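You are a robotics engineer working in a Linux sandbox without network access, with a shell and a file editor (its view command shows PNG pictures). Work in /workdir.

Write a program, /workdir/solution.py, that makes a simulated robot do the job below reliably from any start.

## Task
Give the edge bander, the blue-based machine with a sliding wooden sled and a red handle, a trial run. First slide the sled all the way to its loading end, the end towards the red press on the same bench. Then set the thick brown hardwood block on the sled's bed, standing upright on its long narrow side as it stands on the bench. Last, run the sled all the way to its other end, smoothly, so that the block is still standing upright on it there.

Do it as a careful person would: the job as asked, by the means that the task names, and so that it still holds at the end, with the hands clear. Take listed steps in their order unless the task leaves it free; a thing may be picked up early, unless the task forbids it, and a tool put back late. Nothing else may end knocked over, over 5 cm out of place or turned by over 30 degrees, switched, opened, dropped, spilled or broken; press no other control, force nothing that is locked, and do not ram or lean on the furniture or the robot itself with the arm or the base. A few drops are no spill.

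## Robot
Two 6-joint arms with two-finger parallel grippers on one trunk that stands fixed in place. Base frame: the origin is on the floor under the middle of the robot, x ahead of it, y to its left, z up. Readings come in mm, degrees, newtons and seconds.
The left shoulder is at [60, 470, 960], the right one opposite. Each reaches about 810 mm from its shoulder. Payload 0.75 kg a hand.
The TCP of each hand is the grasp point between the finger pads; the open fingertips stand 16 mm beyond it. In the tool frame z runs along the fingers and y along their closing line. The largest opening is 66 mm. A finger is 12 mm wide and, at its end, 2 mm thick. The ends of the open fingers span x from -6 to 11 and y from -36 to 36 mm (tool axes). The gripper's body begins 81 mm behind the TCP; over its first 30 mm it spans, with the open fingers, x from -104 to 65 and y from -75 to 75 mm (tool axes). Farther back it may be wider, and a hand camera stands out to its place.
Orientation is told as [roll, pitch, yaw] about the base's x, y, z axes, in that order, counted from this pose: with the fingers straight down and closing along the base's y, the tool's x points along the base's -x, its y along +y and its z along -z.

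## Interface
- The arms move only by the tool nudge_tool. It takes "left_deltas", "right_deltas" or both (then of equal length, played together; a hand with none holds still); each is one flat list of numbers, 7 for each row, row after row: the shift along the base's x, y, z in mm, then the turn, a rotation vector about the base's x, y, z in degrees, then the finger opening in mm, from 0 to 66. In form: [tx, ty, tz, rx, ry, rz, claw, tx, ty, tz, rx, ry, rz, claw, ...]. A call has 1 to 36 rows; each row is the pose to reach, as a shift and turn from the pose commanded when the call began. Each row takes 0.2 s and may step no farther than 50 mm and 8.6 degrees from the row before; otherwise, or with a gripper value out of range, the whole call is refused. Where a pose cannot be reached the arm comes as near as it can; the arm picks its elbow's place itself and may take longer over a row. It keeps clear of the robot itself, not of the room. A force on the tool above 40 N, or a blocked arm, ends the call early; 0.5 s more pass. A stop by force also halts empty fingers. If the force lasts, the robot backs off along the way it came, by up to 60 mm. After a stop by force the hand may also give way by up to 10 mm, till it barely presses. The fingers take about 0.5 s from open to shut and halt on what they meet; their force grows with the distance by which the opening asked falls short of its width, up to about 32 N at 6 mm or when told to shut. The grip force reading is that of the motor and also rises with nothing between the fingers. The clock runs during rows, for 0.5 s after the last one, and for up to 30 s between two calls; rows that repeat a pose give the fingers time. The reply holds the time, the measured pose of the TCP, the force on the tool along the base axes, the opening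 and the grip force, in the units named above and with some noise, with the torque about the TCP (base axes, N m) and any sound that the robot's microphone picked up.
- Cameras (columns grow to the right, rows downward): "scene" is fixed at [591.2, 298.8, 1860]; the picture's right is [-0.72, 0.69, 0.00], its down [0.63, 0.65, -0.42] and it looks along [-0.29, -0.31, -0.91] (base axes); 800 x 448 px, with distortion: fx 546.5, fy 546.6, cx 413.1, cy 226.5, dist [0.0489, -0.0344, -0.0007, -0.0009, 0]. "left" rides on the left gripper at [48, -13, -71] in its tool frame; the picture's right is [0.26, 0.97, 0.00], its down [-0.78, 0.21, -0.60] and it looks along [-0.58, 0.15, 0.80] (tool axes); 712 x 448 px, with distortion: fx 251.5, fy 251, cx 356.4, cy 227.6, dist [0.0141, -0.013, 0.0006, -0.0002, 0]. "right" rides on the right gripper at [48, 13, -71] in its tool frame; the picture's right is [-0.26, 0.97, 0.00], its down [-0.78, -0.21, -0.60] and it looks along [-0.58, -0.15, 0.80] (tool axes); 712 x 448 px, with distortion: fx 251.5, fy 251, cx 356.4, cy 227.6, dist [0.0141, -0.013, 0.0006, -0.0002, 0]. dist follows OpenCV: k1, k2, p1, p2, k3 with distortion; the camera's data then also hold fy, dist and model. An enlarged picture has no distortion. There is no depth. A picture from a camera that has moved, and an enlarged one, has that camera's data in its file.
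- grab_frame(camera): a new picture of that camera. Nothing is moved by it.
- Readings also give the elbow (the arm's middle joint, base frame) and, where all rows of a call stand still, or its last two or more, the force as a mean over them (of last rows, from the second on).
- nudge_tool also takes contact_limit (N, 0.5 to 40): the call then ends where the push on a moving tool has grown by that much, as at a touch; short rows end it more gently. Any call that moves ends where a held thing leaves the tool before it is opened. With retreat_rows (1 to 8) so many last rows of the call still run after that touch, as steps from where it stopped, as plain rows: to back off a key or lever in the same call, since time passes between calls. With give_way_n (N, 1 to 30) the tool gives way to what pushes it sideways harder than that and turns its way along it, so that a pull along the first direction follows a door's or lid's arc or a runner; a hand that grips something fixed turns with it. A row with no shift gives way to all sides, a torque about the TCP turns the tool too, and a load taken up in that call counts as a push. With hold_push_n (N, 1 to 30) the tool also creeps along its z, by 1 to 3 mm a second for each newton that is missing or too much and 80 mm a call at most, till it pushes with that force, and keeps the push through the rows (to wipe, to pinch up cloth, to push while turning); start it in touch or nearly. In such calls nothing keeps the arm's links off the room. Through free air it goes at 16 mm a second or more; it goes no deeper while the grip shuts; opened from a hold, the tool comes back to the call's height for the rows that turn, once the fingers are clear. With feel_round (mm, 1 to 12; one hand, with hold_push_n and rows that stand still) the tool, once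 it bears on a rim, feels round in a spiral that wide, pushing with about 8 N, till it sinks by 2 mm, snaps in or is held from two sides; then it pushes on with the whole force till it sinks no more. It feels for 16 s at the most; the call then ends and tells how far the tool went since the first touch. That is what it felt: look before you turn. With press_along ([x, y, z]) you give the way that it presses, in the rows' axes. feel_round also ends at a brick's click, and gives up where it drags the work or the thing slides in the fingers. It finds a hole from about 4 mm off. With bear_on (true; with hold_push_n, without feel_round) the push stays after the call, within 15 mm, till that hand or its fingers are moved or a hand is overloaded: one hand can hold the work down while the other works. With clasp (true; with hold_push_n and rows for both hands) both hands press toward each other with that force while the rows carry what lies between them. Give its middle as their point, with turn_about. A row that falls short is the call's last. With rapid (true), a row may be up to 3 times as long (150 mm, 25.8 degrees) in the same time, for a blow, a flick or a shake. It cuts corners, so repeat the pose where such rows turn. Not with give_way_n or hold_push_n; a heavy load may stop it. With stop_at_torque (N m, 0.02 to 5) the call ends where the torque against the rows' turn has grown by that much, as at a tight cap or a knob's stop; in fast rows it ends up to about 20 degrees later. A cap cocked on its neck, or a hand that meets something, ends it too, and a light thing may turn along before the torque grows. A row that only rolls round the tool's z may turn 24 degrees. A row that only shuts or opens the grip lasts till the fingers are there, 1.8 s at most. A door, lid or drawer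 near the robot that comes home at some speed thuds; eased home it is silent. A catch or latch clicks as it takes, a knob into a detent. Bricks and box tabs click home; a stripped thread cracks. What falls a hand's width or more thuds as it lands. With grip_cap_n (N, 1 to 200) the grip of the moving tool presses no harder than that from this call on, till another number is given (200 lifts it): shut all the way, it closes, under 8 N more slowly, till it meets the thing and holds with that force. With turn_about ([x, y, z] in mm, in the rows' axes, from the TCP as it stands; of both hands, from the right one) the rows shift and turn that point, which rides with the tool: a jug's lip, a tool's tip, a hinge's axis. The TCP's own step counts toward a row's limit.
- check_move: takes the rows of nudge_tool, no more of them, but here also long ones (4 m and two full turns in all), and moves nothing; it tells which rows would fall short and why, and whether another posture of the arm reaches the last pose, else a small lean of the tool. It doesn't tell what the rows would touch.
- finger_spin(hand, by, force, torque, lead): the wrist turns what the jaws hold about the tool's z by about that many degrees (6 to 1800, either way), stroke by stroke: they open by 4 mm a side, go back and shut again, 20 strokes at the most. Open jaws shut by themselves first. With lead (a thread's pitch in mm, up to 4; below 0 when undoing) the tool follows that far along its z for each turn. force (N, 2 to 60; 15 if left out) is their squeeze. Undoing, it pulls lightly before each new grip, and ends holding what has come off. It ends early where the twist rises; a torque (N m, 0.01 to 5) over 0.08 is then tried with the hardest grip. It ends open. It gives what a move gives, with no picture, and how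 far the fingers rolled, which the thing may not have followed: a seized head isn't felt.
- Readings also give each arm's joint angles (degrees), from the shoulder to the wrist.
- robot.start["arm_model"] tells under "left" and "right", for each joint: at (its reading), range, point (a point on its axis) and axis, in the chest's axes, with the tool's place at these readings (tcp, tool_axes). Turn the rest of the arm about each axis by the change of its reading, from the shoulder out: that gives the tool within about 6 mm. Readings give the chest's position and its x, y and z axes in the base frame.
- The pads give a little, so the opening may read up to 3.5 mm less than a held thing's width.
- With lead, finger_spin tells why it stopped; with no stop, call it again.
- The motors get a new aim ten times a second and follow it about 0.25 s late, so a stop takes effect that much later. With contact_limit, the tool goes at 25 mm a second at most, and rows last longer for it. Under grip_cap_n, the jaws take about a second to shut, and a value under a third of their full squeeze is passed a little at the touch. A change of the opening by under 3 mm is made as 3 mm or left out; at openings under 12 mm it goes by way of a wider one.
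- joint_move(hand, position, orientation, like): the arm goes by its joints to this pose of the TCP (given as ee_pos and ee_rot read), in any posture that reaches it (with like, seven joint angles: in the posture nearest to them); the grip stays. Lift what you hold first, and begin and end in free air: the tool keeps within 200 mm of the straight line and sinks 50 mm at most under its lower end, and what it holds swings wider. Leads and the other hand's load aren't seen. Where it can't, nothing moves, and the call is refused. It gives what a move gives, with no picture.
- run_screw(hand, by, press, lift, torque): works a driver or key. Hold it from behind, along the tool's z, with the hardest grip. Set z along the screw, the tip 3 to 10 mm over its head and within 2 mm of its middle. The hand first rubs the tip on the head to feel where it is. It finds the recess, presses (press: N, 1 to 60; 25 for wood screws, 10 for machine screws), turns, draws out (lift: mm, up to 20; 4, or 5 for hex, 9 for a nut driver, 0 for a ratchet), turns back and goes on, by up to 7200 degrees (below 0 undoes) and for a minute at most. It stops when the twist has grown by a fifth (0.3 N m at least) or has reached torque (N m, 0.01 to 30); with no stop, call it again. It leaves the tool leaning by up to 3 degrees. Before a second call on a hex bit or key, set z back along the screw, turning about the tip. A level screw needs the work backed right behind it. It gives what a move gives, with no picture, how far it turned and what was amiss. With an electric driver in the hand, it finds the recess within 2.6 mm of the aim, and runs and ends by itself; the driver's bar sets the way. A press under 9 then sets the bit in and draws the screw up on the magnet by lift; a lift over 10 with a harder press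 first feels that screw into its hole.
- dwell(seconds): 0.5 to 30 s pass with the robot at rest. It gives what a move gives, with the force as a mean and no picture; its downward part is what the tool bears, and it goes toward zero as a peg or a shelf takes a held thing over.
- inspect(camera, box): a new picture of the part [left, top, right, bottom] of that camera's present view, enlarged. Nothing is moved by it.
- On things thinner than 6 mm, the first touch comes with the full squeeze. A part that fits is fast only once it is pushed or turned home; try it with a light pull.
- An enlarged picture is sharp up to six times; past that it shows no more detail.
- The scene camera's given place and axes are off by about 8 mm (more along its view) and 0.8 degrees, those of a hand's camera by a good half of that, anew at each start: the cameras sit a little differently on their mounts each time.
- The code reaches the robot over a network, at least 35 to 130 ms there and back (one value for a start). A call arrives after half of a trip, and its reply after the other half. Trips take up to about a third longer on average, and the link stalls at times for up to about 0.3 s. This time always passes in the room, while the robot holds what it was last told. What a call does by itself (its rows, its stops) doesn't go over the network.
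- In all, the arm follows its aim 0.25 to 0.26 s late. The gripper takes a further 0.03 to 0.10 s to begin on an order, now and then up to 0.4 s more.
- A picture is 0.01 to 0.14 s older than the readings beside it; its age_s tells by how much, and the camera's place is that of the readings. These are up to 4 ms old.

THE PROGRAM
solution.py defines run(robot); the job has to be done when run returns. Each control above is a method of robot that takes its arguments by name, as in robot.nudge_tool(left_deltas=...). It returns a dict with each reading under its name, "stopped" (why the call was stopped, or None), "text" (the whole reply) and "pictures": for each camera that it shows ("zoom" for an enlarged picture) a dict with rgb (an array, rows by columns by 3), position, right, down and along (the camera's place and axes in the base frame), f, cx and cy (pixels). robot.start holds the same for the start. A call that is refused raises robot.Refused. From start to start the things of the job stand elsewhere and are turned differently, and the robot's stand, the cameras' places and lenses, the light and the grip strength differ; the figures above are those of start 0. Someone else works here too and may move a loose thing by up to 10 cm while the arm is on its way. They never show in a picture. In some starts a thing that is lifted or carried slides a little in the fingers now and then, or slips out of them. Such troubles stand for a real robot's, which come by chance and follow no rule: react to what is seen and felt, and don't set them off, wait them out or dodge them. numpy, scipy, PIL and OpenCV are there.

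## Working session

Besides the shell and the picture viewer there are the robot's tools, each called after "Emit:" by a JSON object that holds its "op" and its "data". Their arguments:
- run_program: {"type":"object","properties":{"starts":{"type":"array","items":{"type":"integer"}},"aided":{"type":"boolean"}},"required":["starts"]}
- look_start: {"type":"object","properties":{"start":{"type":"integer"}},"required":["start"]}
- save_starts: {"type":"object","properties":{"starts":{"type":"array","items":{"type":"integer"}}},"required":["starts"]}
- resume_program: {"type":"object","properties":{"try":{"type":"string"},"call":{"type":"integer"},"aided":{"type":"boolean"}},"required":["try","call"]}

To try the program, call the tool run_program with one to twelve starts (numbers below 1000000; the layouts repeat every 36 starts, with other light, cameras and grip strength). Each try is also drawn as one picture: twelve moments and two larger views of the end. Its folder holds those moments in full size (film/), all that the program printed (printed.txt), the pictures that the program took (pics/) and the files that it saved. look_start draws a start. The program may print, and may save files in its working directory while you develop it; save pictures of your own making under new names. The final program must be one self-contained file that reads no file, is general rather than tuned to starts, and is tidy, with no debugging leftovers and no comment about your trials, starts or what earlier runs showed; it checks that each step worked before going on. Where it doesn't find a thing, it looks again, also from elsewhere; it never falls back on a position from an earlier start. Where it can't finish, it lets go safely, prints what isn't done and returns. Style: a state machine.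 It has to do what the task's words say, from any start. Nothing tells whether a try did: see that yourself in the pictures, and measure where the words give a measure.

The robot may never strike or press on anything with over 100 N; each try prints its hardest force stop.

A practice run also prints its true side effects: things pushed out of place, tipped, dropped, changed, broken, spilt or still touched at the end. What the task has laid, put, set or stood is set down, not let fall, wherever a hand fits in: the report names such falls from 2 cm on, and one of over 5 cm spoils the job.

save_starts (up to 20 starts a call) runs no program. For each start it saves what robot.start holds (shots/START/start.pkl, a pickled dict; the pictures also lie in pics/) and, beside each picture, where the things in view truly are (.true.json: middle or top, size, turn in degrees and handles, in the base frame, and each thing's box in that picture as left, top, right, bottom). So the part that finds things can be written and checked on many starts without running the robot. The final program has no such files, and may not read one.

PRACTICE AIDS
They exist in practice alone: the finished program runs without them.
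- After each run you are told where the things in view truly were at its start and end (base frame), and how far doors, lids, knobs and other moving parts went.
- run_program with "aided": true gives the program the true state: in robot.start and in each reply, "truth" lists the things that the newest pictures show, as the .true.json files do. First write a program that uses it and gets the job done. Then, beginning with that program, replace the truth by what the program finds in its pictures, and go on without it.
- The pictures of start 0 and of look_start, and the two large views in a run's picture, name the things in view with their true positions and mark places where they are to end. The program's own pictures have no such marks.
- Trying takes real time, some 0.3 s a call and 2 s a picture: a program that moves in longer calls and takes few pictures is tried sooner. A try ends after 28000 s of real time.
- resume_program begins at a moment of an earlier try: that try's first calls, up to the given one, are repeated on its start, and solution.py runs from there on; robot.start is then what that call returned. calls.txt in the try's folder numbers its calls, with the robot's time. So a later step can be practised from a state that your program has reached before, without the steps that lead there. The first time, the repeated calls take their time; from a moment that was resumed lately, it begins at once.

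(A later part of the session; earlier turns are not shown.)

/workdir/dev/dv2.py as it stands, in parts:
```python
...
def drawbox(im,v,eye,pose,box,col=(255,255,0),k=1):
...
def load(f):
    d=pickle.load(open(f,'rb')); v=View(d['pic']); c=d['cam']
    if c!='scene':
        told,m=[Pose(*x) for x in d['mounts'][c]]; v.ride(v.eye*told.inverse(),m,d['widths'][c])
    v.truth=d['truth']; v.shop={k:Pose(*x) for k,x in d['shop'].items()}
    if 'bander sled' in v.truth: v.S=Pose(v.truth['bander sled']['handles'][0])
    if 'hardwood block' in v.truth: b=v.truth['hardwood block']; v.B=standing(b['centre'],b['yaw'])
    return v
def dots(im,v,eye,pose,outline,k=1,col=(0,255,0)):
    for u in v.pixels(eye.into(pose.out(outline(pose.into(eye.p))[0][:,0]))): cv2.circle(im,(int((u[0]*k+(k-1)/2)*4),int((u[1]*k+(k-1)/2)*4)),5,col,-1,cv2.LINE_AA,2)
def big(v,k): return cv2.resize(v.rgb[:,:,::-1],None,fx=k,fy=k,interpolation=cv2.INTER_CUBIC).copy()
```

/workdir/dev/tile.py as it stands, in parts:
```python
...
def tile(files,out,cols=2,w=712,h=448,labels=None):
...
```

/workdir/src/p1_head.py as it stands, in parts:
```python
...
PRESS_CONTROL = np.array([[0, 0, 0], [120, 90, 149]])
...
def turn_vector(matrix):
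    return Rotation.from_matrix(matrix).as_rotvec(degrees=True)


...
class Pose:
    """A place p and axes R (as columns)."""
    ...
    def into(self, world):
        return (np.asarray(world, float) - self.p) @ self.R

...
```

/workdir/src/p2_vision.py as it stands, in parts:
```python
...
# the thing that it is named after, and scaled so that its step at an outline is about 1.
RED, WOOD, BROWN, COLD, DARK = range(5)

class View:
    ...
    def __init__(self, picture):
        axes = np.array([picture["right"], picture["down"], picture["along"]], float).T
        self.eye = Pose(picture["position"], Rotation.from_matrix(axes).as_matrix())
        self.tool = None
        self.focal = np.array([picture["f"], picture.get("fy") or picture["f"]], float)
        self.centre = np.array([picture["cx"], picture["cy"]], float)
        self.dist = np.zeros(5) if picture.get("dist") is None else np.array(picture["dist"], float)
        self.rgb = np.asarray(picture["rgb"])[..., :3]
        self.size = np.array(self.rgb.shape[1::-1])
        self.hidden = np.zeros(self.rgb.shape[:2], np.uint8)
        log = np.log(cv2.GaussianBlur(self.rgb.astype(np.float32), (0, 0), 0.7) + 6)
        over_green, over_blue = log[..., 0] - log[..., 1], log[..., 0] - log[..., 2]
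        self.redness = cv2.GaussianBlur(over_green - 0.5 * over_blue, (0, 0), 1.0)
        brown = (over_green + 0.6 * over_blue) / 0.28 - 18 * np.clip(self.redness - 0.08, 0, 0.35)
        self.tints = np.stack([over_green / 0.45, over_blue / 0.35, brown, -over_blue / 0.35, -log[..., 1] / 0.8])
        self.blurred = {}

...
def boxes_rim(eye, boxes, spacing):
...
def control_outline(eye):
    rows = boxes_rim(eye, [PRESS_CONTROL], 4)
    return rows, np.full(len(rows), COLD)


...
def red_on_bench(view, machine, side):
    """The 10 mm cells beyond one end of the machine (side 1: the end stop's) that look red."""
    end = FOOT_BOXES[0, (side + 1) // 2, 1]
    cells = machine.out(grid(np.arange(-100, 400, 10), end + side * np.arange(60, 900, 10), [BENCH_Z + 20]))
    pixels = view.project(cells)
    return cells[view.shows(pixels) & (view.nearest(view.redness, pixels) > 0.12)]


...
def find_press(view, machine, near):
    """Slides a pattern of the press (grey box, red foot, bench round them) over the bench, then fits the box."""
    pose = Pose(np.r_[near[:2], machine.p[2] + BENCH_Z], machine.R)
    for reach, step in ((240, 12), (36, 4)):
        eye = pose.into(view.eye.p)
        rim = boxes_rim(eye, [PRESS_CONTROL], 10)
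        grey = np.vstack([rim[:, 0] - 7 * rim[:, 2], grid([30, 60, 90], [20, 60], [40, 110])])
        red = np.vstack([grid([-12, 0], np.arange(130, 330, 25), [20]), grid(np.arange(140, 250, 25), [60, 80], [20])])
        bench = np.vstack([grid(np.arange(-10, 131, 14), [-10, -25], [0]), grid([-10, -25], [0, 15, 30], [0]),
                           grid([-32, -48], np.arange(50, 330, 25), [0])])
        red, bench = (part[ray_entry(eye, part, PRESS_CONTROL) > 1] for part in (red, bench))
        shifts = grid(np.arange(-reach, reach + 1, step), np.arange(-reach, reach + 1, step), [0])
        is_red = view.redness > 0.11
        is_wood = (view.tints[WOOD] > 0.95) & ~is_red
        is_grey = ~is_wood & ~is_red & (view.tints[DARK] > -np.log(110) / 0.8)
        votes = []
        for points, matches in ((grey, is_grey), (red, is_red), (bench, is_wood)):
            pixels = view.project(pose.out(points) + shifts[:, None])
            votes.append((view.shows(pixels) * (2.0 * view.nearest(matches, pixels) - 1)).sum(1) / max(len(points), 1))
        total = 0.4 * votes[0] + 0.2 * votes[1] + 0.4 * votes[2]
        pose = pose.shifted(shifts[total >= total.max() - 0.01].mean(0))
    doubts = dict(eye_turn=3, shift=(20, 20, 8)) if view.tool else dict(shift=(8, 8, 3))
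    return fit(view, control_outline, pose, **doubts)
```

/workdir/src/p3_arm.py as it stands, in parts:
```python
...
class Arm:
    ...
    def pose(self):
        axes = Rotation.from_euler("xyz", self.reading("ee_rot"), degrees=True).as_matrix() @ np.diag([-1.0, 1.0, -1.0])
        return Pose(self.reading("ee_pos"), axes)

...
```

```bash
cd /workdir; for s in 1 8 11 19 23 26; do echo "--- $s"; grep -E "press|!!|plan|FAILED" runs/008_start$s/printed.txt | cut -c1-230 | head -16; done
```

```text
--- 1
   fit control [find_press] q=0.56 sh=1.00 p=[499.2 438.8 854.8] yaw=0.0 tilt=0.0 d=[-18.5  -5.9   1.7] eye=[-2.8  1.1  2.1]
   press [499.2 438.8 854.8] in machine [ 91.4 458.  -64.3]
   !! stopped in row 4 (right hand): the force on the tool passed its limit at 40 N (the readings are from after the stop); the commanded pose is now the measured one | ["right joints allow a turn about the tool's z of: [200.0, -1
   t=30.6 R n=4 p=[400.5 -49.1 912. ] lag=[  1.3 -13.4   1.5] r=[-0.7  0.3 -2.4] F=[1.6 5.5 4.2] w=11.2 g=32.9 q=[ 57  34  71 -19  67 -24] FAILED
   plan a=94 lean 45 tgt [104.   10.   36.5] via 1
--- 8
   fit control [find_press] q=0.60 sh=1.00 p=[492.8 389.3 845.1] yaw=0.4 tilt=0.0 d=[6.  5.1 4.8] eye=[ 0.4 -0.8  1.8]
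   press [492.8 389.3 845.1] in machine [111.7 448.8 -61.2]
   plan a=249 lean 40 tgt [106.   20.   36.5] via 1
--- 11
   fit control [find_press] q=0.56 sh=1.00 p=[550.4 437.  852.1] yaw=-0.1 tilt=0.0 d=[-11.7 -12.    6.9] eye=[-1.7  0.9  1.1]
   press [550.4 437.  852.1] in machine [121.3 449.1 -59.1]
   !! stopped in row 3 (right hand): the force on the tool passed its limit at 40 N (the readings are from after the stop); the commanded pose is now the measured one | ["right joints allow a turn about the tool's z of: [200.0, -1
   t=27.6 R n=4 p=[445.9 -35.7 917. ] lag=[ -0.9 -11.5   2.9] r=[-1.3  1.4  0.8] F=[ -8.8 -12.5  -4.3] w=11.2 g=32.8 q=[ 54  42  55 -18  73 -33] FAILED
   plan a=203 lean 0 tgt [-50.  170.  -23.5] via 2
   !! stopped in row 19 (left hand): the held thing left the tool; the commanded pose is now the measured one | ["left joints allow a turn about the tool's z of: [300.0, -40.0]", 'stopped in row 19 (left hand): the held thing left
   t=60.4 L n=21 p=[395.6 145.3 975.5] lag=[-1.   5.6 -1.7] r=[ 1.  -0.3 -2.9] F=[ 3.  -1.4  2.3] w=0.0 g=23.4 q=[ 45  22  76  -2  81 132] FAILED
   plan a=246 lean 45 tgt [106.   20.   36.5] via 1
--- 19
   fit control [find_press] q=0.57 sh=1.00 p=[523.  395.4 840.3] yaw=-0.2 tilt=0.0 d=[  4.   12.9 -17.2] eye=[-0.1 -0.8  2. ]
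   press [523.  395.4 840.3] in machine [ 82.1 444.9 -83.2]
   plan None
--- 23
   fit control [find_press] q=0.57 sh=1.00 p=[545.5 445.8 845.7] yaw=-0.1 tilt=0.0 d=[-6.2 -4.2  7.5] eye=[-4.  -1.7  4.3]
   press [545.5 445.8 845.7] in machine [ 93.9 431.8 -58.5]
   !! stopped in row 4 (right hand): the force on the tool passed its limit at 40 N (the readings are from after the stop); the commanded pose is now the measured one | ["right joints allow a turn about the tool's z of: [200.0, -1
   t=28.0 R n=4 p=[444.8 -29.7 918. ] lag=[-1.  -8.7  4.3] r=[-1.4  1.2  2. ] F=[10.7 15.5  7.7] w=11.2 g=32.5 q=[ 55  43  54 -18  73 -34] FAILED
   plan a=170 lean 45 tgt [106.   20.   36.5] via 1
   !! None | ["right hand out of reach, approached as far as the arm can: row 1 (row 1: the arm can't take that pose from this posture; short by 0.0 mm and 4.0 degrees)", "right joints allow a turn about the tool's z of: [230.0, -
--- 26
   fit control [find_press] q=0.52 sh=1.00 p=[560.9 387.  850.4] yaw=0.1 tilt=0.0 d=[15.8 -8.5  8.9] eye=[-2.6 -2.8  0.9]
   press [560.9 387.  850.4] in machine [122.3 460.7 -57.1]
   plan a=118 lean 55 tgt [106.   20.   36.5] via 1
   !! stopped in row 9 (left hand): the force on the tool passed its limit at 48 N (the readings are from after the stop); the commanded pose is now the measured one | ["left joints allow a turn about the tool's z of: [50.0, -290.
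   t=56.6 L n=12 p=[499.1 318.7 947.4] lag=[-2.1 19.8 47.5] r=[ 0.7 -2.5 -1.8] F=[-10.2  -0.8  -1. ] w=66.0 g=0.0 q=[   1   12  116   75   48 -120] FAILED
   plan a=118 lean 55 tgt [106.   20.   36.5] via 1
   !! stopped in row 9 (left hand): the force on the tool passed its limit at 47 N (the readings are from after the stop); the commanded pose is now the measured one | ["left joints allow a turn about the tool's z of: [50.0, -290.
   t=71.3 L n=12 p=[498.1 318.8 949.4] lag=[-0.3 17.1 47.2] r=[ 0.6 -2.9 -0. ] F=[-9.9  0.9  0.6] w=66.0 g=0.1 q=[   1   12  115   74   49 -117] FAILED
   plan a=118 lean 55 tgt [106.   20.   36.5] via 1
   !! stopped in row 9 (left hand): the force on the tool passed its limit at 51 N (the readings are from after the stop); the commanded pose is now the measured one | ["left joints allow a turn about the tool's z of: [50.0, -290.
   t=85.7 L n=12 p=[497.7 317.2 948.2] lag=[-0.2 17.7 45.4] r=[ 0.6 -3.3 -0. ] F=[-10.7   1.6   1.2] w=66.0 g=0.1 q=[   1   12  115   75   48 -117] FAILED
   plan a=118 lean 55 tgt [106.   20.   36.5] via 1
   !! stopped in row 9 (left hand): the force on the tool passed its limit at 52 N (the readings are from after the stop); the commanded pose is now the measured one | ["left joints allow a turn about the tool's z of: [50.0, -290.
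   t=100.8 L n=12 p=[497.4 316.4 944.9] lag=[-0.4 16.1 41.7] r=[ 0.8 -2.6  0. ] F=[-9.5  0.2  0.9] w=66.0 g=0.0 q=[   1   12  116   75   48 -118] FAILED
   plan a=118 lean 55 tgt [106.   20.   36.5] via 1
   !! stopped in row 10 (left hand): the force on the tool passed its limit at 49 N (the readings are from after the stop); the commanded pose is now the measured one | ["left joints allow a turn about the tool's z of: [50.0, -290
```

```bash
cd /workdir; cut -c1-210 runs/008_start11/printed.txt
```

```text
   fit finger [__init__] q=1.00 sh=1.00 p=[ 280.8   72.1 1074.8] yaw=-180.0 tilt=179.2 d=[0. 0. 0.] eye=[ 0.1 -0.3  0.3]
   fit finger [__init__] q=0.98 sh=1.00 p=[ 348.2 -232.4 1075.6] yaw=-180.0 tilt=179.3 d=[0. 0. 0.] eye=[-0.1  0.1  0.2]
== FIND_MACHINE t=0.0
   fit sled [find_sled] q=0.94 sh=1.00 p=[ 428.6 -131.5  911.2] yaw=-0.1 tilt=0.0 d=[-3.1 -1.6 -8.8] eye=[0. 0. 0.]
   fit sled [find_sled] q=0.94 sh=1.00 p=[ 428.4 -131.7  909.8] yaw=-0.1 tilt=0.0 d=[12.2 10.7 49.8] eye=[0. 0. 0.]
   fit foot [find_machine] q=0.97 sh=0.93 p=[428.7 -12.  911.2] yaw=-0.1 tilt=0.0 d=[-0.  -0.5  0. ] eye=[0. 0. 0.]
== FIND_PRESS t=0.0
   t=4.8 L n=15 p=[ 403.4  351.9 1067.4] lag=[-1.8 -0.7 -1.8] r=[-0.   0.7 -0.4] F=[ 8.3 -7.3  3.7] w=65.9 g=0.1 q=[ 31 -10 104 -24  72  60]
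   pic 01left TRUE block [495.0, 227.0, 892.0] yaw 24.0 tilt 0 sled [442.0, -130.0, 916.0] s=120.0
   fit control [find_press] q=0.56 sh=1.00 p=[550.4 437.  852.1] yaw=-0.1 tilt=0.0 d=[-11.7 -12.    6.9] eye=[-1.7  0.9  1.1]
   press [550.4 437.  852.1] in machine [121.3 449.1 -59.1]
== GRIP_HANDLE t=4.8
   t=10.0 R n=19 p=[ 389.6 -154.2 1027.5] lag=[ 0.4 -2.7  4.2] r=[ 0.5  1.1 -0.1] F=[ 0.9 -0.3  5.9] w=42.1 g=0.1 q=[ 50  10  85 -15  72 -37]
   pic 02right TRUE block [495.0, 227.0, 892.0] yaw 24.0 tilt 0 sled [442.0, -130.0, 916.0] s=120.0
   fit sled [see_sled] q=0.91 sh=0.77 p=[ 444.  -134.2  914.1] yaw=-0.1 tilt=0.0 d=[15.4 -2.7  2.8] eye=[2.1 0.8 0.2]
   t=13.1 R n=11 p=[ 424.5 -151.3  964.1] lag=[-2.   0.2  3.3] r=[0.6 1.1 0.4] F=[-2.  -0.8  3.3] w=42.1 g=0.0 q=[ 47  17  88 -16  62 -38]
   pic 03right TRUE block [495.0, 227.0, 892.0] yaw 24.0 tilt 0 sled [442.0, -130.0, 916.0] s=120.0
   fit sled [see_sled] q=0.85 sh=0.73 p=[ 444.7 -134.5  913.4] yaw=-0.1 tilt=0.0 d=[ 0.7 -0.3 -0.7] eye=[ 1.4  0.9 -0.6]
   t=15.7 R n=9 p=[ 443.9 -155.4  917.9] lag=[-2.8 -0.7  3.8] r=[0.6 1.1 0.6] F=[1.9 2.9 6.4] w=42.1 g=0.1 q=[ 45  22  90 -17  55 -37]
   t=17.3 R n=4 p=[ 445.2 -156.3  917.4] lag=[-1.5 -1.6  3.3] r=[0.1 0.8 1.3] F=[0.3 1.5 7.2] w=11.5 g=33.2 q=[ 45  22  90 -18  55 -38]
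== SLIDE_SLED t=17.3
   t=21.2 R n=17 p=[445.9 -46.  917.1] lag=[-0.9 -6.8  3. ] r=[-0.4  0.9  1.2] F=[-14.9 -22.4   1.9] w=11.5 g=33.2 q=[ 53  39  61 -18  69 -33]
   t=22.6 R n=4 p=[446.  -41.5 917.3] lag=[-0.8 -5.3  3.2] r=[-0.3  0.9  1.2] F=[-13.5 -17.7   2. ] w=11.5 g=32.6 q=[ 54  40  59 -18  70 -33]
   t=23.9 R n=4 p=[445.8 -38.3 917.1] lag=[-1.  -5.1  3. ] r=[-0.4  0.9  1.2] F=[-16.  -23.5   0.5] w=11.5 g=32.7 q=[ 54  41  58 -18  71 -33]
   t=25.3 R n=4 p=[446.  -35.7 917. ] lag=[-0.8 -5.5  2.9] r=[-0.4  0.9  1.2] F=[-16.6 -24.5   2.1] w=11.5 g=32.9 q=[ 54  41  57 -18  71 -33]
   t=26.6 R n=4 p=[446.1 -35.6 917. ] lag=[-0.7 -8.4  2.9] r=[-0.8  1.1  0.8] F=[-18.5 -30.    1.6] w=11.2 g=32.8 q=[ 54  42  56 -18  72 -33]
   !! stopped in row 3 (right hand): the force on the tool passed its limit at 40 N (the readings are from after the stop); the commanded pose is now the measured one | ["right joints allow a turn about the too
   t=27.6 R n=4 p=[445.9 -35.7 917. ] lag=[ -0.9 -11.5   2.9] r=[-1.3  1.4  0.8] F=[ -8.8 -12.5  -4.3] w=11.2 g=32.8 q=[ 54  42  55 -18  73 -33] FAILED
== RELEASE_HANDLE t=27.6
   t=30.0 R n=4 p=[445.6 -36.1 917.2] lag=[-0.3 -0.4  0.2] r=[-0.2  0.1 -0. ] F=[ -9.9 -15.3  -4.2] w=42.5 g=0.1 q=[ 54  42  55 -18  74 -33]
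   t=32.8 R n=11 p=[ 409.9  -31.  1008.6] lag=[  2.8   1.4 -16.6] r=[-1.1  0.7 -0.3] F=[ 1.   0.  -7.8] w=42.5 g=0.0 q=[ 58  39  43 -18  90 -34]
   pic 04right TRUE block [495.0, 227.0, 892.0] yaw 24.0 tilt 0 sled [442.0, -10.0, 916.0] s=0.0
   fit sled [see_sled] q=0.94 sh=0.75 p=[444.3 -13.2 913.8] yaw=-0.1 tilt=0.0 d=[-0.5  0.7  0.5] eye=[2.1 1.1 0.5]
== WATCH_BED t=32.8
   t=36.3 R n=13 p=[ 428.7  -93.4 1081.4] lag=[ 4.2  6.6 -6.6] r=[-1.5  0.2 -0.7] F=[13.  14.9  7.3] w=65.9 g=0.0 q=[45 12 77  0 59 -3]
   pic 05scene TRUE block [495.0, 227.0, 892.0] yaw 24.0 tilt 0 sled [442.0, -10.0, 916.0] s=0.0
   fit sled [watch_bed] q=0.96 sh=1.00 p=[444.3 -13.2 913.8] yaw=-0.1 tilt=0.0 d=[0. 0. 0.] eye=[-0.2 -0.9  0.1]
== FIND_BLOCK t=36.3
   pic 06scene TRUE block [495.0, 227.0, 892.0] yaw 24.0 tilt 0 sled [442.0, -10.0, 916.0] s=0.0
   fit block [find_block] q=0.95 sh=1.00 p=[496.8 224.2 885.4] yaw=23.3 tilt=0.0 d=[ 0.3 -0.6 -4.9] eye=[0. 0. 0.]
   fit block [find_block] q=0.95 sh=1.00 p=[496.8 224.2 885.4] yaw=23.3 tilt=0.0 d=[ 0.2 -0.6 -4.9] eye=[0. 0. 0.]
   fit block [find_block] q=0.95 sh=1.00 p=[496.8 224.1 885.6] yaw=23.3 tilt=0.0 d=[-5.7 -0.5 -4.8] eye=[0. 0. 0.]
== APPROACH_BLOCK t=36.3
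   plan a=203 lean 0 tgt [-50.  170.  -23.5] via 2
   t=42.8 L n=10 p=[ 444.1  205.7 1050.1] lag=[-2.2  3.3 -0.3] r=[ 0.  -0.  -0.2] F=[-13.1  11.9  -7.7] w=65.9 g=0.1 q=[ 40  16  72 -13  86  64]
   pic 07left TRUE block [495.0, 227.0, 892.0] yaw 24.0 tilt 0 sled [442.0, -10.0, 916.0] s=0.0
   fit block [see_block] q=0.98 sh=0.92 p=[497.7 225.6 891.5] yaw=-157.7 tilt=0.0 d=[0.9 1.4 6.1] eye=[-0.7  0.7 -0. ]
   t=45.2 L n=8 p=[454.4 206.4 970.8] lag=[-3.8  1.2 -1.6] r=[0.1 0.2 0. ] F=[-12.8   7.   -2.8] w=65.9 g=0.1 q=[34 24 74 -1 82 57]
   pic 08left TRUE block [495.0, 227.0, 892.0] yaw 24.0 tilt 0 sled [442.0, -10.0, 916.0] s=0.0
   fit block [see_block] q=0.99 sh=1.00 p=[496.5 224.2 890. ] yaw=-158.0 tilt=0.0 d=[-1.2 -1.3 -1.5] eye=[-1.6  0.7 -0. ]
   t=48.2 L n=11 p=[481.8 217.4 912.1] lag=[-4.6 -0.   2. ] r=[-0.4  0.2 -0.3] F=[-3.6  1.9  3.4] w=65.9 g=0.0 q=[32 30 75 -1 75 54]
== GRIP_BLOCK t=48.2
   t=49.8 L n=4 p=[482.2 218.1 911.9] lag=[-4.2  0.7  1.8] r=[-0.4  0.2 -0.3] F=[-4.7  1.8  4. ] w=39.6 g=32.8 q=[31 30 75 -1 75 53]
== CARRY_BLOCK t=49.8
   t=51.9 L n=8 p=[479.6 220.8 933.1] lag=[ -6.8   3.4 -19.3] r=[ 0.8  2.3 -0.2] F=[ -3.5   2.5 -10.1] w=39.6 g=32.6 q=[31 30 71 -1 82 53]
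   t=53.9 L n=7 p=[485.6 217.7 946.7] lag=[ -3.4   3.  -26.8] r=[ 1.5  3.1 -0.2] F=[  1.1  -0.8 -11.4] w=39.6 g=32.8 q=[31 30 68 -2 83 53]
   t=55.6 L n=6 p=[483.4 216.7 958.1] lag=[ -2.2   1.6 -23. ] r=[ 1.3  2.5 -0.2] F=[ 20.3 -12.1  -1.4] w=39.6 g=32.9 q=[32 28 70 -2 82 53]
   !! stopped in row 19 (left hand): the held thing left the tool; the commanded pose is now the measured one | ["left joints allow a turn about the tool's z of: [300.0, -40.0]", 'stopped in row 19 (left hand):
   t=60.4 L n=21 p=[395.6 145.3 975.5] lag=[-1.   5.6 -1.7] r=[ 1.  -0.3 -2.9] F=[ 3.  -1.4  2.3] w=0.0 g=23.4 q=[ 45  22  76  -2  81 132] FAILED
== RELEASE_BLOCK t=60.4
   t=62.1 L n=4 p=[395.7 145.6 975.5] lag=[0.1 0.3 0. ] r=[-0.1  0.1  0. ] F=[1.2 0.  0.3] w=65.9 g=0.1 q=[ 45  22  76  -2  81 132]
   t=65.1 L n=12 p=[ 393.3  109.9 1059.2] lag=[-0.5 -0.4  3.7] r=[-0.4 -0.3 -0.1] F=[-13.3  16.4  -9.6] w=65.9 g=0.0 q=[ 48  28  50  -2 100 134]
== FIND_BLOCK t=65.1
   pic 09scene TRUE block [397.0, 174.0, 892.0] yaw 66.0 tilt 0 sled [442.0, -10.0, 916.0] s=0.0
   fit block [find_block] q=0.83 sh=1.00 p=[399.2 170.9 885.9] yaw=66.0 tilt=0.0 d=[-1.4  0.1 -4.5] eye=[0. 0. 0.]
   fit block [find_block] q=0.83 sh=1.00 p=[399.2 170.9 885.9] yaw=66.0 tilt=0.0 d=[-1.3  0.1 -4.5] eye=[0. 0. 0.]
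   fit block [find_block] q=0.44 sh=1.00 p=[ 595.3 -512.7  890.5] yaw=-0.0 tilt=0.0 d=[-2.5  0.7  0.1] eye=[0. 0. 0.]
== APPROACH_BLOCK t=65.1
   check: left hand would fall short: row 15, 16, 17, 18, 19, 20, 21, 22, 23, 24, 25, 26, 27, 28, 29, 30, 31 (row 15: joint 6 at its end (1 is at the shoulder); short by 3.0 mm and 121.0 degrees; another postur
   check: left hand would fall short: row 16, 17, 18, 19, 20, 21, 22, 23, 24, 25, 26, 27, 28, 29, 30 (row 16: joint 6 at its end (1 is at the shoulder); short by 1.0 mm and 117.0 degrees; another posture of the
   check: left hand would fall short: row 16, 17, 18, 19, 20, 21, 22, 23, 24, 25, 26, 27, 28, 29, 30, 31 (row 16: joint 6 at its end (1 is at the shoulder); short by 2.0 mm and 112.0 degrees; another posture of
   check: left hand would fall short: row 16, 17, 18, 19, 20, 21, 22, 23, 24, 25, 26, 27, 28, 29, 30 (row 16: joint 6 at its end (1 is at the shoulder); short by 1.0 mm and 114.0 degrees; another posture of the
   check: left hand would fall short: row 15, 16, 17, 18, 19, 20, 21, 22, 23, 24, 25, 26, 27, 28, 29, 30, 31 (row 15: joint 6 at its end (1 is at the shoulder); short by 1.0 mm and 122.0 degrees; another postur
   plan a=246 lean 45 tgt [106.   20.   36.5] via 1
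   t=70.8 L n=8 p=[ 379.1  119.5 1057.6] lag=[ 2.3 -1.2  6.7] r=[-1.5 -0.1  0.1] F=[-0.1  2.6  2.6] w=65.9 g=0.1 q=[ 53  29  49 -13 107 116]
   pic 10left TRUE block [397.0, 174.0, 892.0] yaw 66.0 tilt 0 sled [442.0, -10.0, 916.0] s=0.0
   fit block [see_block] q=1.00 sh=0.98 p=[399.2 173.2 891.3] yaw=-114.4 tilt=0.0 d=[0.1 2.3 5.4] eye=[-0.1  1.1 -0. ]
   t=73.9 L n=11 p=[379.2 132.9 970.7] lag=[ 0.9 -0.5  5.6] r=[-1.3  0.3 -0.9] F=[ 1.6 -0.8  3.8] w=65.9 g=0.1 q=[ 61  39  60 -38 108 123]
   pic 11left TRUE block [397.0, 174.0, 892.0] yaw 66.0 tilt 0 sled [442.0, -10.0, 916.0] s=0.0
   fit block [see_block] q=0.96 sh=0.65 p=[397.3 170.  892.9] yaw=-115.4 tilt=0.0 d=[-2.  -3.2  1.6] eye=[-0.2  2.5  0. ]
   t=76.9 L n=11 p=[389.2 155.2 911.5] lag=[-0.8 -1.7  5.7] r=[-0.8  0.6 -1.2] F=[ 0.7 -4.   4.4] w=65.9 g=0.1 q=[ 59  39  72 -38  97 130]
== GRIP_BLOCK t=76.9
   t=78.5 L n=4 p=[389.7 155.6 911.6] lag=[-0.3 -1.3  5.8] r=[-0.8  0.4 -1. ] F=[ 1.6 -5.8  8.1] w=39.6 g=32.9 q=[ 59  39  72 -38  97 130]
== CARRY_BLOCK t=78.5
   t=81.4 L n=12 p=[389.  155.  985.9] lag=[ -1.   -1.9 -19.4] r=[ 1.4  2.2 -1. ] F=[  1.   -1.7 -11.3] w=39.6 g=33.2 q=[ 59  36  62 -40 108 120]
   t=83.5 L n=8 p=[ 391.1  154.  1011.9] lag=[  0.4  -3.5 -18.5] r=[ 1.6  2.3 -0.9] F=[ 3.1 -5.2 -8.4] w=39.6 g=32.4 q=[ 59  35  60 -41 109 119]
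   t=88.1 L n=20 p=[ 459.7   91.3 1007.6] lag=[  0.7  -2.7 -21.9] r=[ 1.9  3.3 -0.5] F=[ 11.4 -17.3  -2.8] w=39.6 g=33.2 q=[ 54  18  87 -43  47  68]
   t=92.7 L n=20 p=[ 548.3   26.5 1021.9] lag=[ 0.6  0.3 -7.6] r=[ 2.5  1.7 -0.5] F=[-26.8  15.2 -10.3] w=39.6 g=33.0 q=[ 33  48  34  36  69 -53]
   t=94.4 L n=6 p=[ 549.2   23.5 1013.1] lag=[ 1.7  1.  -5.6] r=[ 2.6  1.6 -0.6] F=[ 4.6 -2.8  3.1] w=39.6 g=33.2 q=[ 32  48  34  38  68 -54]
== SET_BLOCK t=94.4
   pic 12right TRUE block [553.0, 11.0, 1002.0] yaw -82.0 tilt 5 sled [442.0, -10.0, 916.0] s=0.0
   fit sled [see_load] q=0.90 sh=0.73 p=[444.3 -13.2 913.8] yaw=-0.1 tilt=0.0 d=[0. 0. 0.] eye=[2.5 0.1 0.1]
   fit block [see_load] q=0.69 sh=0.94 p=[558.7   9.5 996.7] yaw=98.2 tilt=3.7 d=[7.3 2.  2.4] eye=[0. 0. 0.]
   t=97.2 L n=7 p=[541.   19.5 967.7] lag=[  2.6   0.5 -34.7] r=[ 3.7  3.9 -0.9] F=[ 28.6 -17.   -2.6] w=39.6 g=32.9 q=[ 34  48  43  36  63 -57]
   t=99.4 L n=8 p=[540.5  19.3 993.7] lag=[  3.1  -0.2 -37.9] r=[ 4.1  4.3 -0.9] F=[ 20.1 -14.3  -4.1] w=39.6 g=32.8 q=[ 34  46  42  35  64 -56]
   pic 13right TRUE block [546.0, 7.0, 982.0] yaw -82.0 tilt 1 sled [442.0, -10.0, 916.0] s=0.0
   fit sled [see_load] q=0.90 sh=0.72 p=[444.3 -13.2 913.8] yaw=-0.1 tilt=0.0 d=[0. 0. 0.] eye=[2.6 0.1 0.1]
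   fit block [see_load] q=0.75 sh=0.94 p=[549.7   4.7 978.1] yaw=97.6 tilt=2.9 d=[-1.  -1.3  1. ] eye=[0. 0. 0.]
   t=102.0 L n=7 p=[539.5  22.2 977.3] lag=[  2.3   0.8 -36.1] r=[ 3.8  4.  -1. ] F=[ 27.3 -17.1  -1.7] w=39.6 g=33.2 q=[ 34  43  51  36  56 -62]
   t=103.3 L n=4 p=[539.3  22.1 975.5] lag=[  2.1   0.7 -34.9] r=[ 3.8  3.9 -1.1] F=[ 26.5 -17.4  -2.5] w=39.6 g=32.7 q=[ 34  43  51  36  56 -62]
   t=104.7 L n=4 p=[539.2  22.4 974.2] lag=[  2.    1.  -33.2] r=[ 3.8  3.9 -1.1] F=[12.5 -8.3 -5.7] w=39.6 g=33.5 q=[ 34  43  52  36  56 -62]
   t=106.0 L n=4 p=[540.   22.6 971.7] lag=[  2.8   1.2 -32.7] r=[ 3.8  3.8 -0.7] F=[ 25.7 -15.7  -3.1] w=39.6 g=33.3 q=[ 34  43  52  36  55 -62]
   t=107.4 L n=4 p=[539.8  22.6 969.6] lag=[  2.6   1.2 -31.8] r=[ 3.8  3.8 -0.6] F=[ 24.6 -16.2  -2.5] w=39.6 g=32.7 q=[ 35  43  53  36  54 -62]
   t=108.7 L n=4 p=[539.2  23.3 966.9] lag=[  2.    1.9 -31.5] r=[ 3.9  3.6 -0.7] F=[ 26.2 -17.6  -1.8] w=39.6 g=33.1 q=[ 35  43  54  36  54 -63]
   t=110.1 L n=4 p=[539.1  22.9 967.1] lag=[  1.9   1.5 -28.3] r=[ 3.7  3.4 -0.7] F=[ 24.3 -15.7  -0.7] w=39.6 g=32.9 q=[ 35  42  54  36  54 -64]
   t=111.4 L n=4 p=[538.8  22.9 967.2] lag=[  1.6   1.5 -25.2] r=[ 3.4  3.1 -0.7] F=[ 24.2 -16.1   0.7] w=39.6 g=32.5 q=[ 35  42  55  37  53 -64]
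== RELEASE_BLOCK t=111.4
   t=113.0 L n=4 p=[538.7  21.7 967.7] lag=[  1.5   0.3 -24.7] r=[ 2.9  3.1 -0.7] F=[ 21.8 -14.3   0. ] w=65.5 g=0.1 q=[ 35  42  55  38  52 -65]
   t=115.9 L n=12 p=[ 537.3   52.8 1048. ] lag=[  2.   -3.5 -24.4] r=[ 2.7  3.3 -0.8] F=[ 0.4 -0.5 -6.8] w=65.5 g=0.1 q=[ 32  36  50  35  63 -60]
== CHECK_LOAD t=115.9
   t=120.5 L n=20 p=[ 274.9  428.8 1134.4] lag=[ 5.  -1.1  4.4] r=[-0.9  2.  -0.3] F=[ 9.5 -3.   6. ] w=65.5 g=0.0 q=[ 10 -24  99   1 106  10]
   pic 14right TRUE block [547.0, 12.0, 953.0] yaw -81.0 tilt 0 sled [442.0, -10.0, 916.0] s=0.2
   fit sled [see_load] q=0.90 sh=0.72 p=[444.3 -13.2 913.8] yaw=-0.1 tilt=0.0 d=[0. 0. 0.] eye=[2.6 0.1 0.1]
   fit block [see_load] q=0.89 sh=1.00 p=[552.6  10.8 947.8] yaw=99.3 tilt=0.3 d=[ 3.4  2.5 -4.6] eye=[0. 0. 0.]
== GRIP_HANDLE t=120.5
   t=124.0 R n=12 p=[ 408.7  -29.6 1024.4] lag=[ 3.7  3.6 -1.5] r=[-0.2 -0.5 -0.2] F=[-15.4 -24.1  -9.7] w=42.1 g=0.0 q=[ 58  36  45 -17  88 -33]
   pic 15right TRUE block [547.0, 12.0, 953.0] yaw -81.0 tilt 0 sled [442.0, -10.0, 916.0] s=0.2
   fit sled [see_sled] q=0.93 sh=0.63 p=[444.4 -13.3 914.3] yaw=-0.1 tilt=0.0 d=[ 0.1 -0.1  0.5] eye=[2.2 0.9 0.6]
   t=126.8 R n=10 p=[425.3 -31.7 969.2] lag=[1.7 5.2 2.4] r=[ 0.  -0.8  0.1] F=[2.3 4.1 6. ] w=42.1 g=0.1 q=[ 56  37  54 -17  77 -32]
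   pic 16right TRUE block [547.0, 12.0, 953.0] yaw -81.0 tilt 0 sled [442.0, -10.0, 916.0] s=0.2
   fit sled [see_sled] q=0.90 sh=0.63 p=[444.6 -13.7 914.2] yaw=-0.1 tilt=0.0 d=[ 0.2 -0.3 -0.1] eye=[2.2 1.  0.4]
   t=129.5 R n=9 p=[443.7 -34.3 916.7] lag=[0.8 4.6 0.8] r=[ 0.1 -0.8  0.1] F=[-3.7 -4.   2.7] w=42.1 g=0.1 q=[ 54  41  58 -17  70 -32]
   t=131.1 R n=4 p=[445.9 -35.  916.6] lag=[3.  3.9 0.7] r=[-0.2 -1.   0.9] F=[-6.1 -9.5  0.9] w=11.2 g=33.4 q=[ 54  41  58 -17  70 -33]
== SLIDE_SLED t=131.1
   t=138.2 R n=33 p=[ 444.1 -303.7  916.4] lag=[ 1.5 10.8  0.5] r=[-0.1 -0.5  1.6] F=[ 9.6 11.9  4.4] w=11.2 g=33.3 q=[ 28   7 112 -12  44 -56]
   t=139.6 R n=4 p=[ 444.  -306.6  916.3] lag=[ 1.4 10.9  0.4] r=[-0.1 -0.5  1.6] F=[10.8 11.9  5.1] w=11.2 g=33.0 q=[ 27   7 113 -12  44 -57]
   t=140.9 R n=4 p=[ 444.2 -310.   916.5] lag=[ 1.6 10.5  0.6] r=[ 0.  -0.4  1.6] F=[ 6.4 10.7  4.9] w=11.2 g=32.9 q=[ 27   6 113 -12  44 -57]
   t=142.2 R n=4 p=[ 444.1 -312.4  916.5] lag=[ 1.5 11.1  0.6] r=[ 0.  -0.4  1.6] F=[ 7.9 11.6  5.8] w=11.2 g=33.3 q=[ 26   6 113 -12  43 -58]
   t=143.6 R n=4 p=[ 444.  -313.1  916.5] lag=[ 1.4 13.4  0.6] r=[ 0.1 -0.5  1.7] F=[12.2 13.8  3.9] w=11.2 g=32.6 q=[ 26   6 113 -12  43 -58]
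   t=144.9 R n=4 p=[ 443.9 -313.1  916.4] lag=[ 1.3 16.4  0.5] r=[ 0.5 -0.6  1.9] F=[13.1 16.9  3.4] w=11.2 g=33.0 q=[ 26   6 114 -11  43 -59]
== RELEASE_HANDLE t=144.9
   t=147.3 R n=4 p=[ 443.8 -312.7  916.5] lag=[ 1.2 16.8  0.6] r=[ 0.7 -0.5  2. ] F=[-2.4 -1.2  0.2] w=42.1 g=0.1 q=[ 26   6 114 -11  43 -59]
   t=150.1 R n=11 p=[ 406.9 -326.5 1014.1] lag=[  2.1   2.9 -10.4] r=[-0.6  0.9 -0.3] F=[ 0.6 -0.8 -9.5] w=42.1 g=0.0 q=[ 27  -6 108 -10  62 -59]
   pic 17right TRUE block [547.0, -268.0, 953.0] yaw -81.0 tilt 0 sled [442.0, -290.0, 916.0] s=280.0
   fit sled [see_sled] q=0.96 sh=0.70 p=[ 443.3 -293.4  914.7] yaw=-0.1 tilt=0.0 d=[-1.1 -1.6  0.5] eye=[ 1.9 -0.3  0. ]
== CHECK_RESULT t=150.1
   t=153.4 R n=12 p=[ 429.3 -374.7 1081.9] lag=[ 5.8  5.4 -7. ] r=[-0.8  1.1 -0.5] F=[ 2.2  0.8 -6.4] w=65.9 g=0.1 q=[  3 -12 105  25  65 -51]
   pic 18right TRUE block [547.0, -268.0, 953.0] yaw -81.0 tilt 0 sled [442.0, -290.0, 916.0] s=280.0
   fit sled [see_load] q=0.97 sh=0.72 p=[ 443.3 -293.4  914.7] yaw=-0.1 tilt=0.0 d=[0. 0. 0.] eye=[ 1.6 -1.5 -0.4]
   fit block [see_load] q=0.93 sh=1.00 p=[ 550.7 -269.7  950.2] yaw=99.4 tilt=0.4 d=[-0.9 -0.4  1.5] eye=[0. 0. 0.]
   t=157.0 R n=13 p=[ 276.  -425.7 1128.8] lag=[ 6.1  4.4 -1.2] r=[-1.3  1.1  0.1] F=[ 0.6 -0.6 -8.2] w=65.9 g=0.0 q=[ 12 -24 100  -1 105  12]
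Done.
```

```bash
cd /workdir; ls runs/008_start26 | head -50; cat dev/tile.py dev/dv2.py; python dev/tile.py dev/t.png 2 runs/008_start26/f01left_control.jpg runs/008_start19/f01left_control.jpg runs/008_start26/f05scene_sled.jpg runs/008_start19/f05scene_sled.jpg
```

```text
calls.txt
f00_foot.jpg
f00_sled.jpg
f01left_control.jpg
f02right_sled.jpg
f03right_sled.jpg
f04right_sled.jpg
f05scene_sled.jpg
f06scene_block.jpg
f07left_block.jpg
f08left_block.jpg
f09scene_block.jpg
f10left_block.jpg
f11left_block.jpg
f12scene_block.jpg
f13left_block.jpg
f14left_block.jpg
f15scene_block.jpg
f16left_block.jpg
f17left_block.jpg
f18scene_block.jpg
f19left_block.jpg
f20left_block.jpg
f21scene_block.jpg
f22left_block.jpg
f23left_block.jpg
f24scene_block.jpg
f25left_block.jpg
f26left_block.jpg
f27scene_block.jpg
f28left_block.jpg
f29left_block.jpg
film
film.png
pics
printed.txt
solution.py
v01left.pkl
v02right.pkl
v03right.pkl
v04right.pkl
v05scene.pkl
v06scene.pkl
v07left.pkl
v08left.pkl
v09scene.pkl
v10left.pkl
v11left.pkl
v12scene.pkl
v13left.pkl
import sys,cv2,numpy as np
def tile(files,out,cols=2,w=712,h=448,labels=None):
    ims=[]
    for i,f in enumerate(files):
        im=cv2.imread(f) if isinstance(f,str) else f
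        im=cv2.resize(im,(w,h),interpolation=cv2.INTER_AREA)
        lab=labels[i] if labels else (f[-24:] if isinstance(f,str) else '')
        cv2.putText(im,lab,(4,16),0,0.55,(0,255,255),1); ims.append(im)
    while len(ims)%cols: ims.append(np.zeros_like(ims[0]))
    cv2.imwrite(out,np.vstack([np.hstack(ims[i:i+cols]) for i in range(0,len(ims),cols)]))
if __name__=='__main__': tile(sys.argv[3:],sys.argv[1],int(sys.argv[2]))
import sys,pickle,json,time,glob,os
sys.path.insert(0,'/workdir/dev')
exec(''.join(open(f).read() for f in sorted(glob.glob('/workdir/src/p*.py'))))
from tile import tile
from base import rpy2R
np.set_printoptions(precision=1,suppress=True,linewidth=200)
def tr(s):
    th={}
    for c in ['scene','left','right']:
        for t in json.load(open(f'/workdir/shots/{s}/pics/000_{c}.true.json'))['things']: th.setdefault(t['name'],t)
    return th
def start(s): return pickle.load(open(f'/workdir/shots/{s}/start.pkl','rb'))
def hand0(r,h):
    v=View(r['pictures'][h]); T=Pose(r[h+'_ee_pos'],rpy2R(r[h+'_ee_rot']))
    m=T.inverse()*fit(v,finger_outline,T,eye_shift=5,eye_turn=.5).eye; v.ride(T,m,66); return v
def drawbox(im,v,eye,pose,box,col=(255,255,0),k=1):
    box=np.array(box,float)
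    for ax in range(3):
        i,j=(ax+1)%3,(ax+2)%3
        for si in(0,1):
            for sj in(0,1):
                P=np.zeros((12,3));P[:,ax]=np.linspace(box[0,ax],box[1,ax],12);P[:,i]=box[si,i];P[:,j]=box[sj,j]
                L=eye.into(pose.out(P)); L=L[L[:,2]>10]
                if len(L)>1: cv2.polylines(im,[np.int32((v.pixels(L)*k+(k-1)/2)*16)],False,col,1,cv2.LINE_AA,4)
def load(f):
    d=pickle.load(open(f,'rb')); v=View(d['pic']); c=d['cam']
    if c!='scene':
        told,m=[Pose(*x) for x in d['mounts'][c]]; v.ride(v.eye*told.inverse(),m,d['widths'][c])
    v.truth=d['truth']; v.shop={k:Pose(*x) for k,x in d['shop'].items()}
    if 'bander sled' in v.truth: v.S=Pose(v.truth['bander sled']['handles'][0])
    if 'hardwood block' in v.truth: b=v.truth['hardwood block']; v.B=standing(b['centre'],b['yaw'])
    return v
def dots(im,v,eye,pose,outline,k=1,col=(0,255,0)):
    for u in v.pixels(eye.into(pose.out(outline(pose.into(eye.p))[0][:,0]))): cv2.circle(im,(int((u[0]*k+(k-1)/2)*4),int((u[1]*k+(k-1)/2)*4)),5,col,-1,cv2.LINE_AA,2)
def big(v,k): return cv2.resize(v.rgb[:,:,::-1],None,fx=k,fy=k,interpolation=cv2.INTER_CUBIC).copy()
```

View /workdir/dev/t.png

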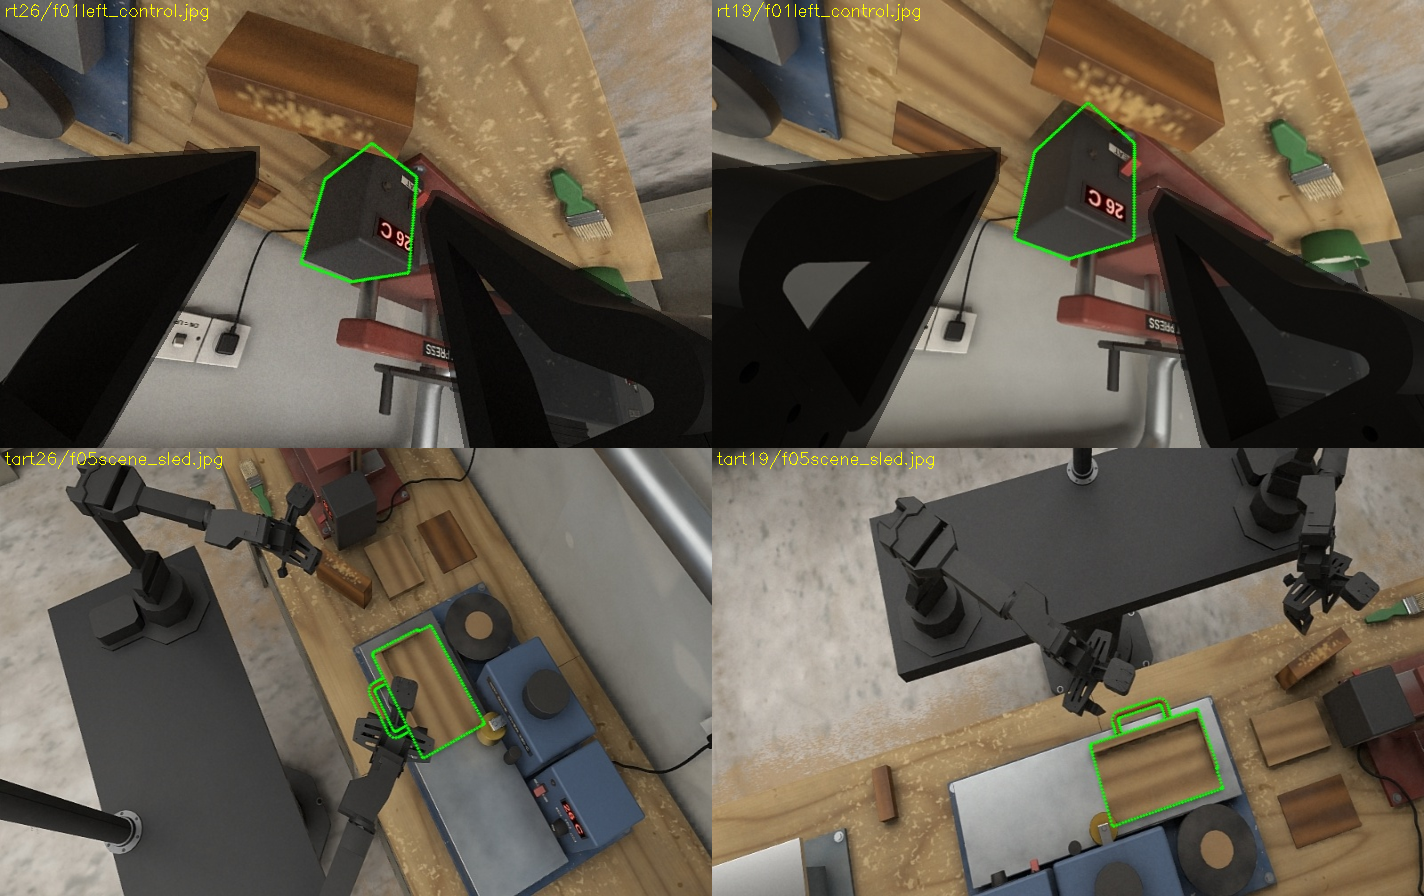

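```bash
cd /workdir; export OMP_NUM_THREADS=1; cat > dev/t_press.py <<'E'
exec(open('/workdir/dev/dv2.py').read())
ims=[]
for f in sorted(glob.glob('runs/00[78]*/v01left.pkl'))[:4]:
    v=load(f); M=Pose(v.S.p+[0,120,0]); P=M*Pose([92,450,-66])
    im=big(v,1); drawbox(im,v,v.eye,P,PRESS_CONTROL)
    log=np.log(cv2.GaussianBlur(v.rgb.astype(np.float32),(0,0),.7)+6)
    t=-(log[...,0]-log[...,2])/.5-log[...,0]/1.0
    t=np.uint8(np.clip((t+7)*60,0,255)); t=cv2.cvtColor(t,cv2.COLOR_GRAY2BGR)
    ims+=[im[60:360,200:540],t[60:360,200:540]]
tile(ims,'dev/t.png',4,425,375)
E
python dev/t_press.py
```

```text
(no output)
```

View /workdir/dev/t.png

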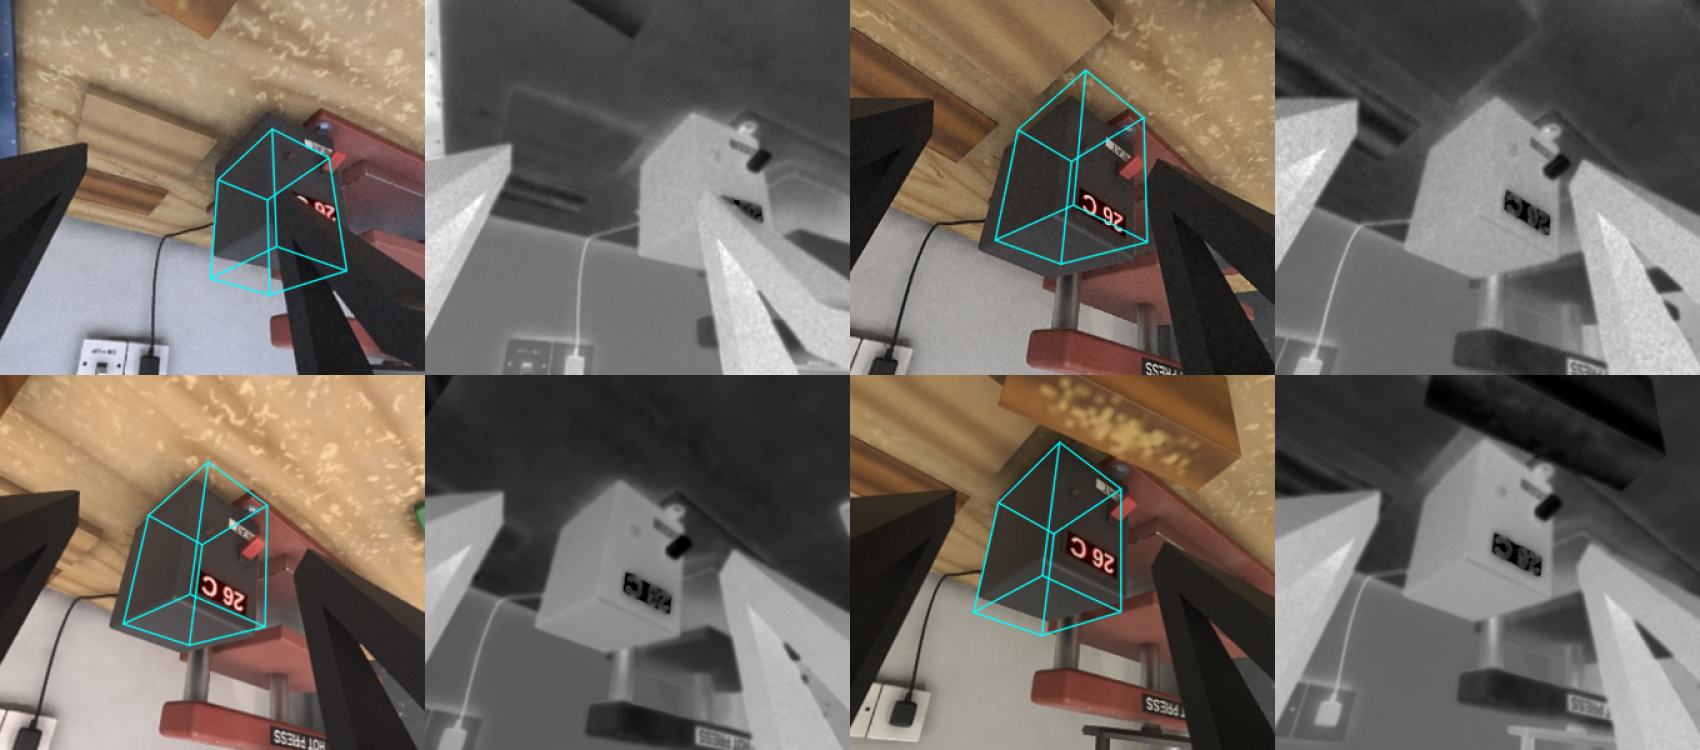

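```bash
cd /workdir; export OMP_NUM_THREADS=1; python - <<'E'
import re
f='src/p2_vision.py'; s=open(f).read()
s=s.replace("RED, WOOD, BROWN, COLD, DARK = range(5)","RED, WOOD, BROWN, COLD, DARK, SLATE = range(6)")
s=s.replace("""        self.tints = np.stack([over_green / 0.45, over_blue / 0.35, brown, -over_blue / 0.35, -log[..., 1] / 0.8])
""","""        slate = cv2.morphologyEx(-1.6 * over_blue - 0.8 * log[..., 0], cv2.MORPH_CLOSE,
                                 cv2.getStructuringElement(cv2.MORPH_ELLIPSE, (19, 19)))
        self.tints = np.stack([over_green / 0.45, over_blue / 0.35, brown, -over_blue / 0.35, -log[..., 1] / 0.8, slate])
""")
s=s.replace("""    rows = boxes_rim(eye, [PRESS_CONTROL], 4)
    return rows, np.full(len(rows), COLD)""","""    rows = boxes_rim(eye, [PRESS_CONTROL], 4)
    return rows, np.full(len(rows), SLATE)""")
s=s.replace("dict(eye_turn=3, shift=(20, 20, 8))","dict(eye_turn=3, shift=(20, 20, 4))")
open(f,'w').write(s)
E
cat > dev/t_press.py <<'E'
exec(open('/workdir/dev/dv2.py').read())
ims=[]
for f in sorted(glob.glob('runs/0*/v01left.pkl')):
    v=load(f)
    if 'machine' not in v.shop or not hasattr(v,'S'): continue
    M=Pose(v.S.p+[0,120,0]); P=M*Pose([92,450,-66]); m=v.shop['machine']
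    red=red_on_bench(v,m,1)
    F=find_press(v,m,red[np.argmin(m.into(red)[:,:2].sum(1))])
    im=big(v,1); dots(im,v,F.eye,F.pose,control_outline)
    print(f,round(F.quality,2),round(F.share,2),F.pose.p-P.p,turn_vector(F.eye.R@v.eye.R.T),'mach err',m.p-M.p)
    ims+=[im[60:360,200:540]]
tile(ims[:12],'dev/t.png',4,425,375)
E
python dev/t_press.py
```

```text
runs/007_start10/v01left.pkl 0.54 0.8 [-13.6  -4.7  -6.4] [ 4.  -1.4 -0.5] mach err [ 11.4 -12.2  -4.7]
runs/008_start1/v01left.pkl 0.58 1.0 [21.6  7.2  3.2] [-2.2 -0.1  3.4] mach err [16.  -9.3  3.1]
runs/008_start11/v01left.pkl 0.57 1.0 [-9.1  9.5 -1.4] [-2.2  1.3  6.1] mach err [-13.3  -2.   -4.8]
runs/008_start19/v01left.pkl 0.53 1.0 [-1.   2.6  4.4] [ 1.7 -4.3  0.5] mach err [-2.4 10.7  7.5]
runs/008_start23/v01left.pkl 0.43 1.0 [ -5.   -3.6 -10.4] [-4.1 -0.2  3.6] mach err [  8.8  24.1 -11.8]
runs/008_start26/v01left.pkl 0.51 1.0 [ 33.6  11.8 -10.4] [-2.4 -2.6  3.2] mach err [ -2.2 -14.1  -8.5]
runs/008_start8/v01left.pkl 0.52 1.0 [-15.1   8.2  -7.7] [ 0.  -0.3  6.3] mach err [-7.7 -0.2 -9.7]
```

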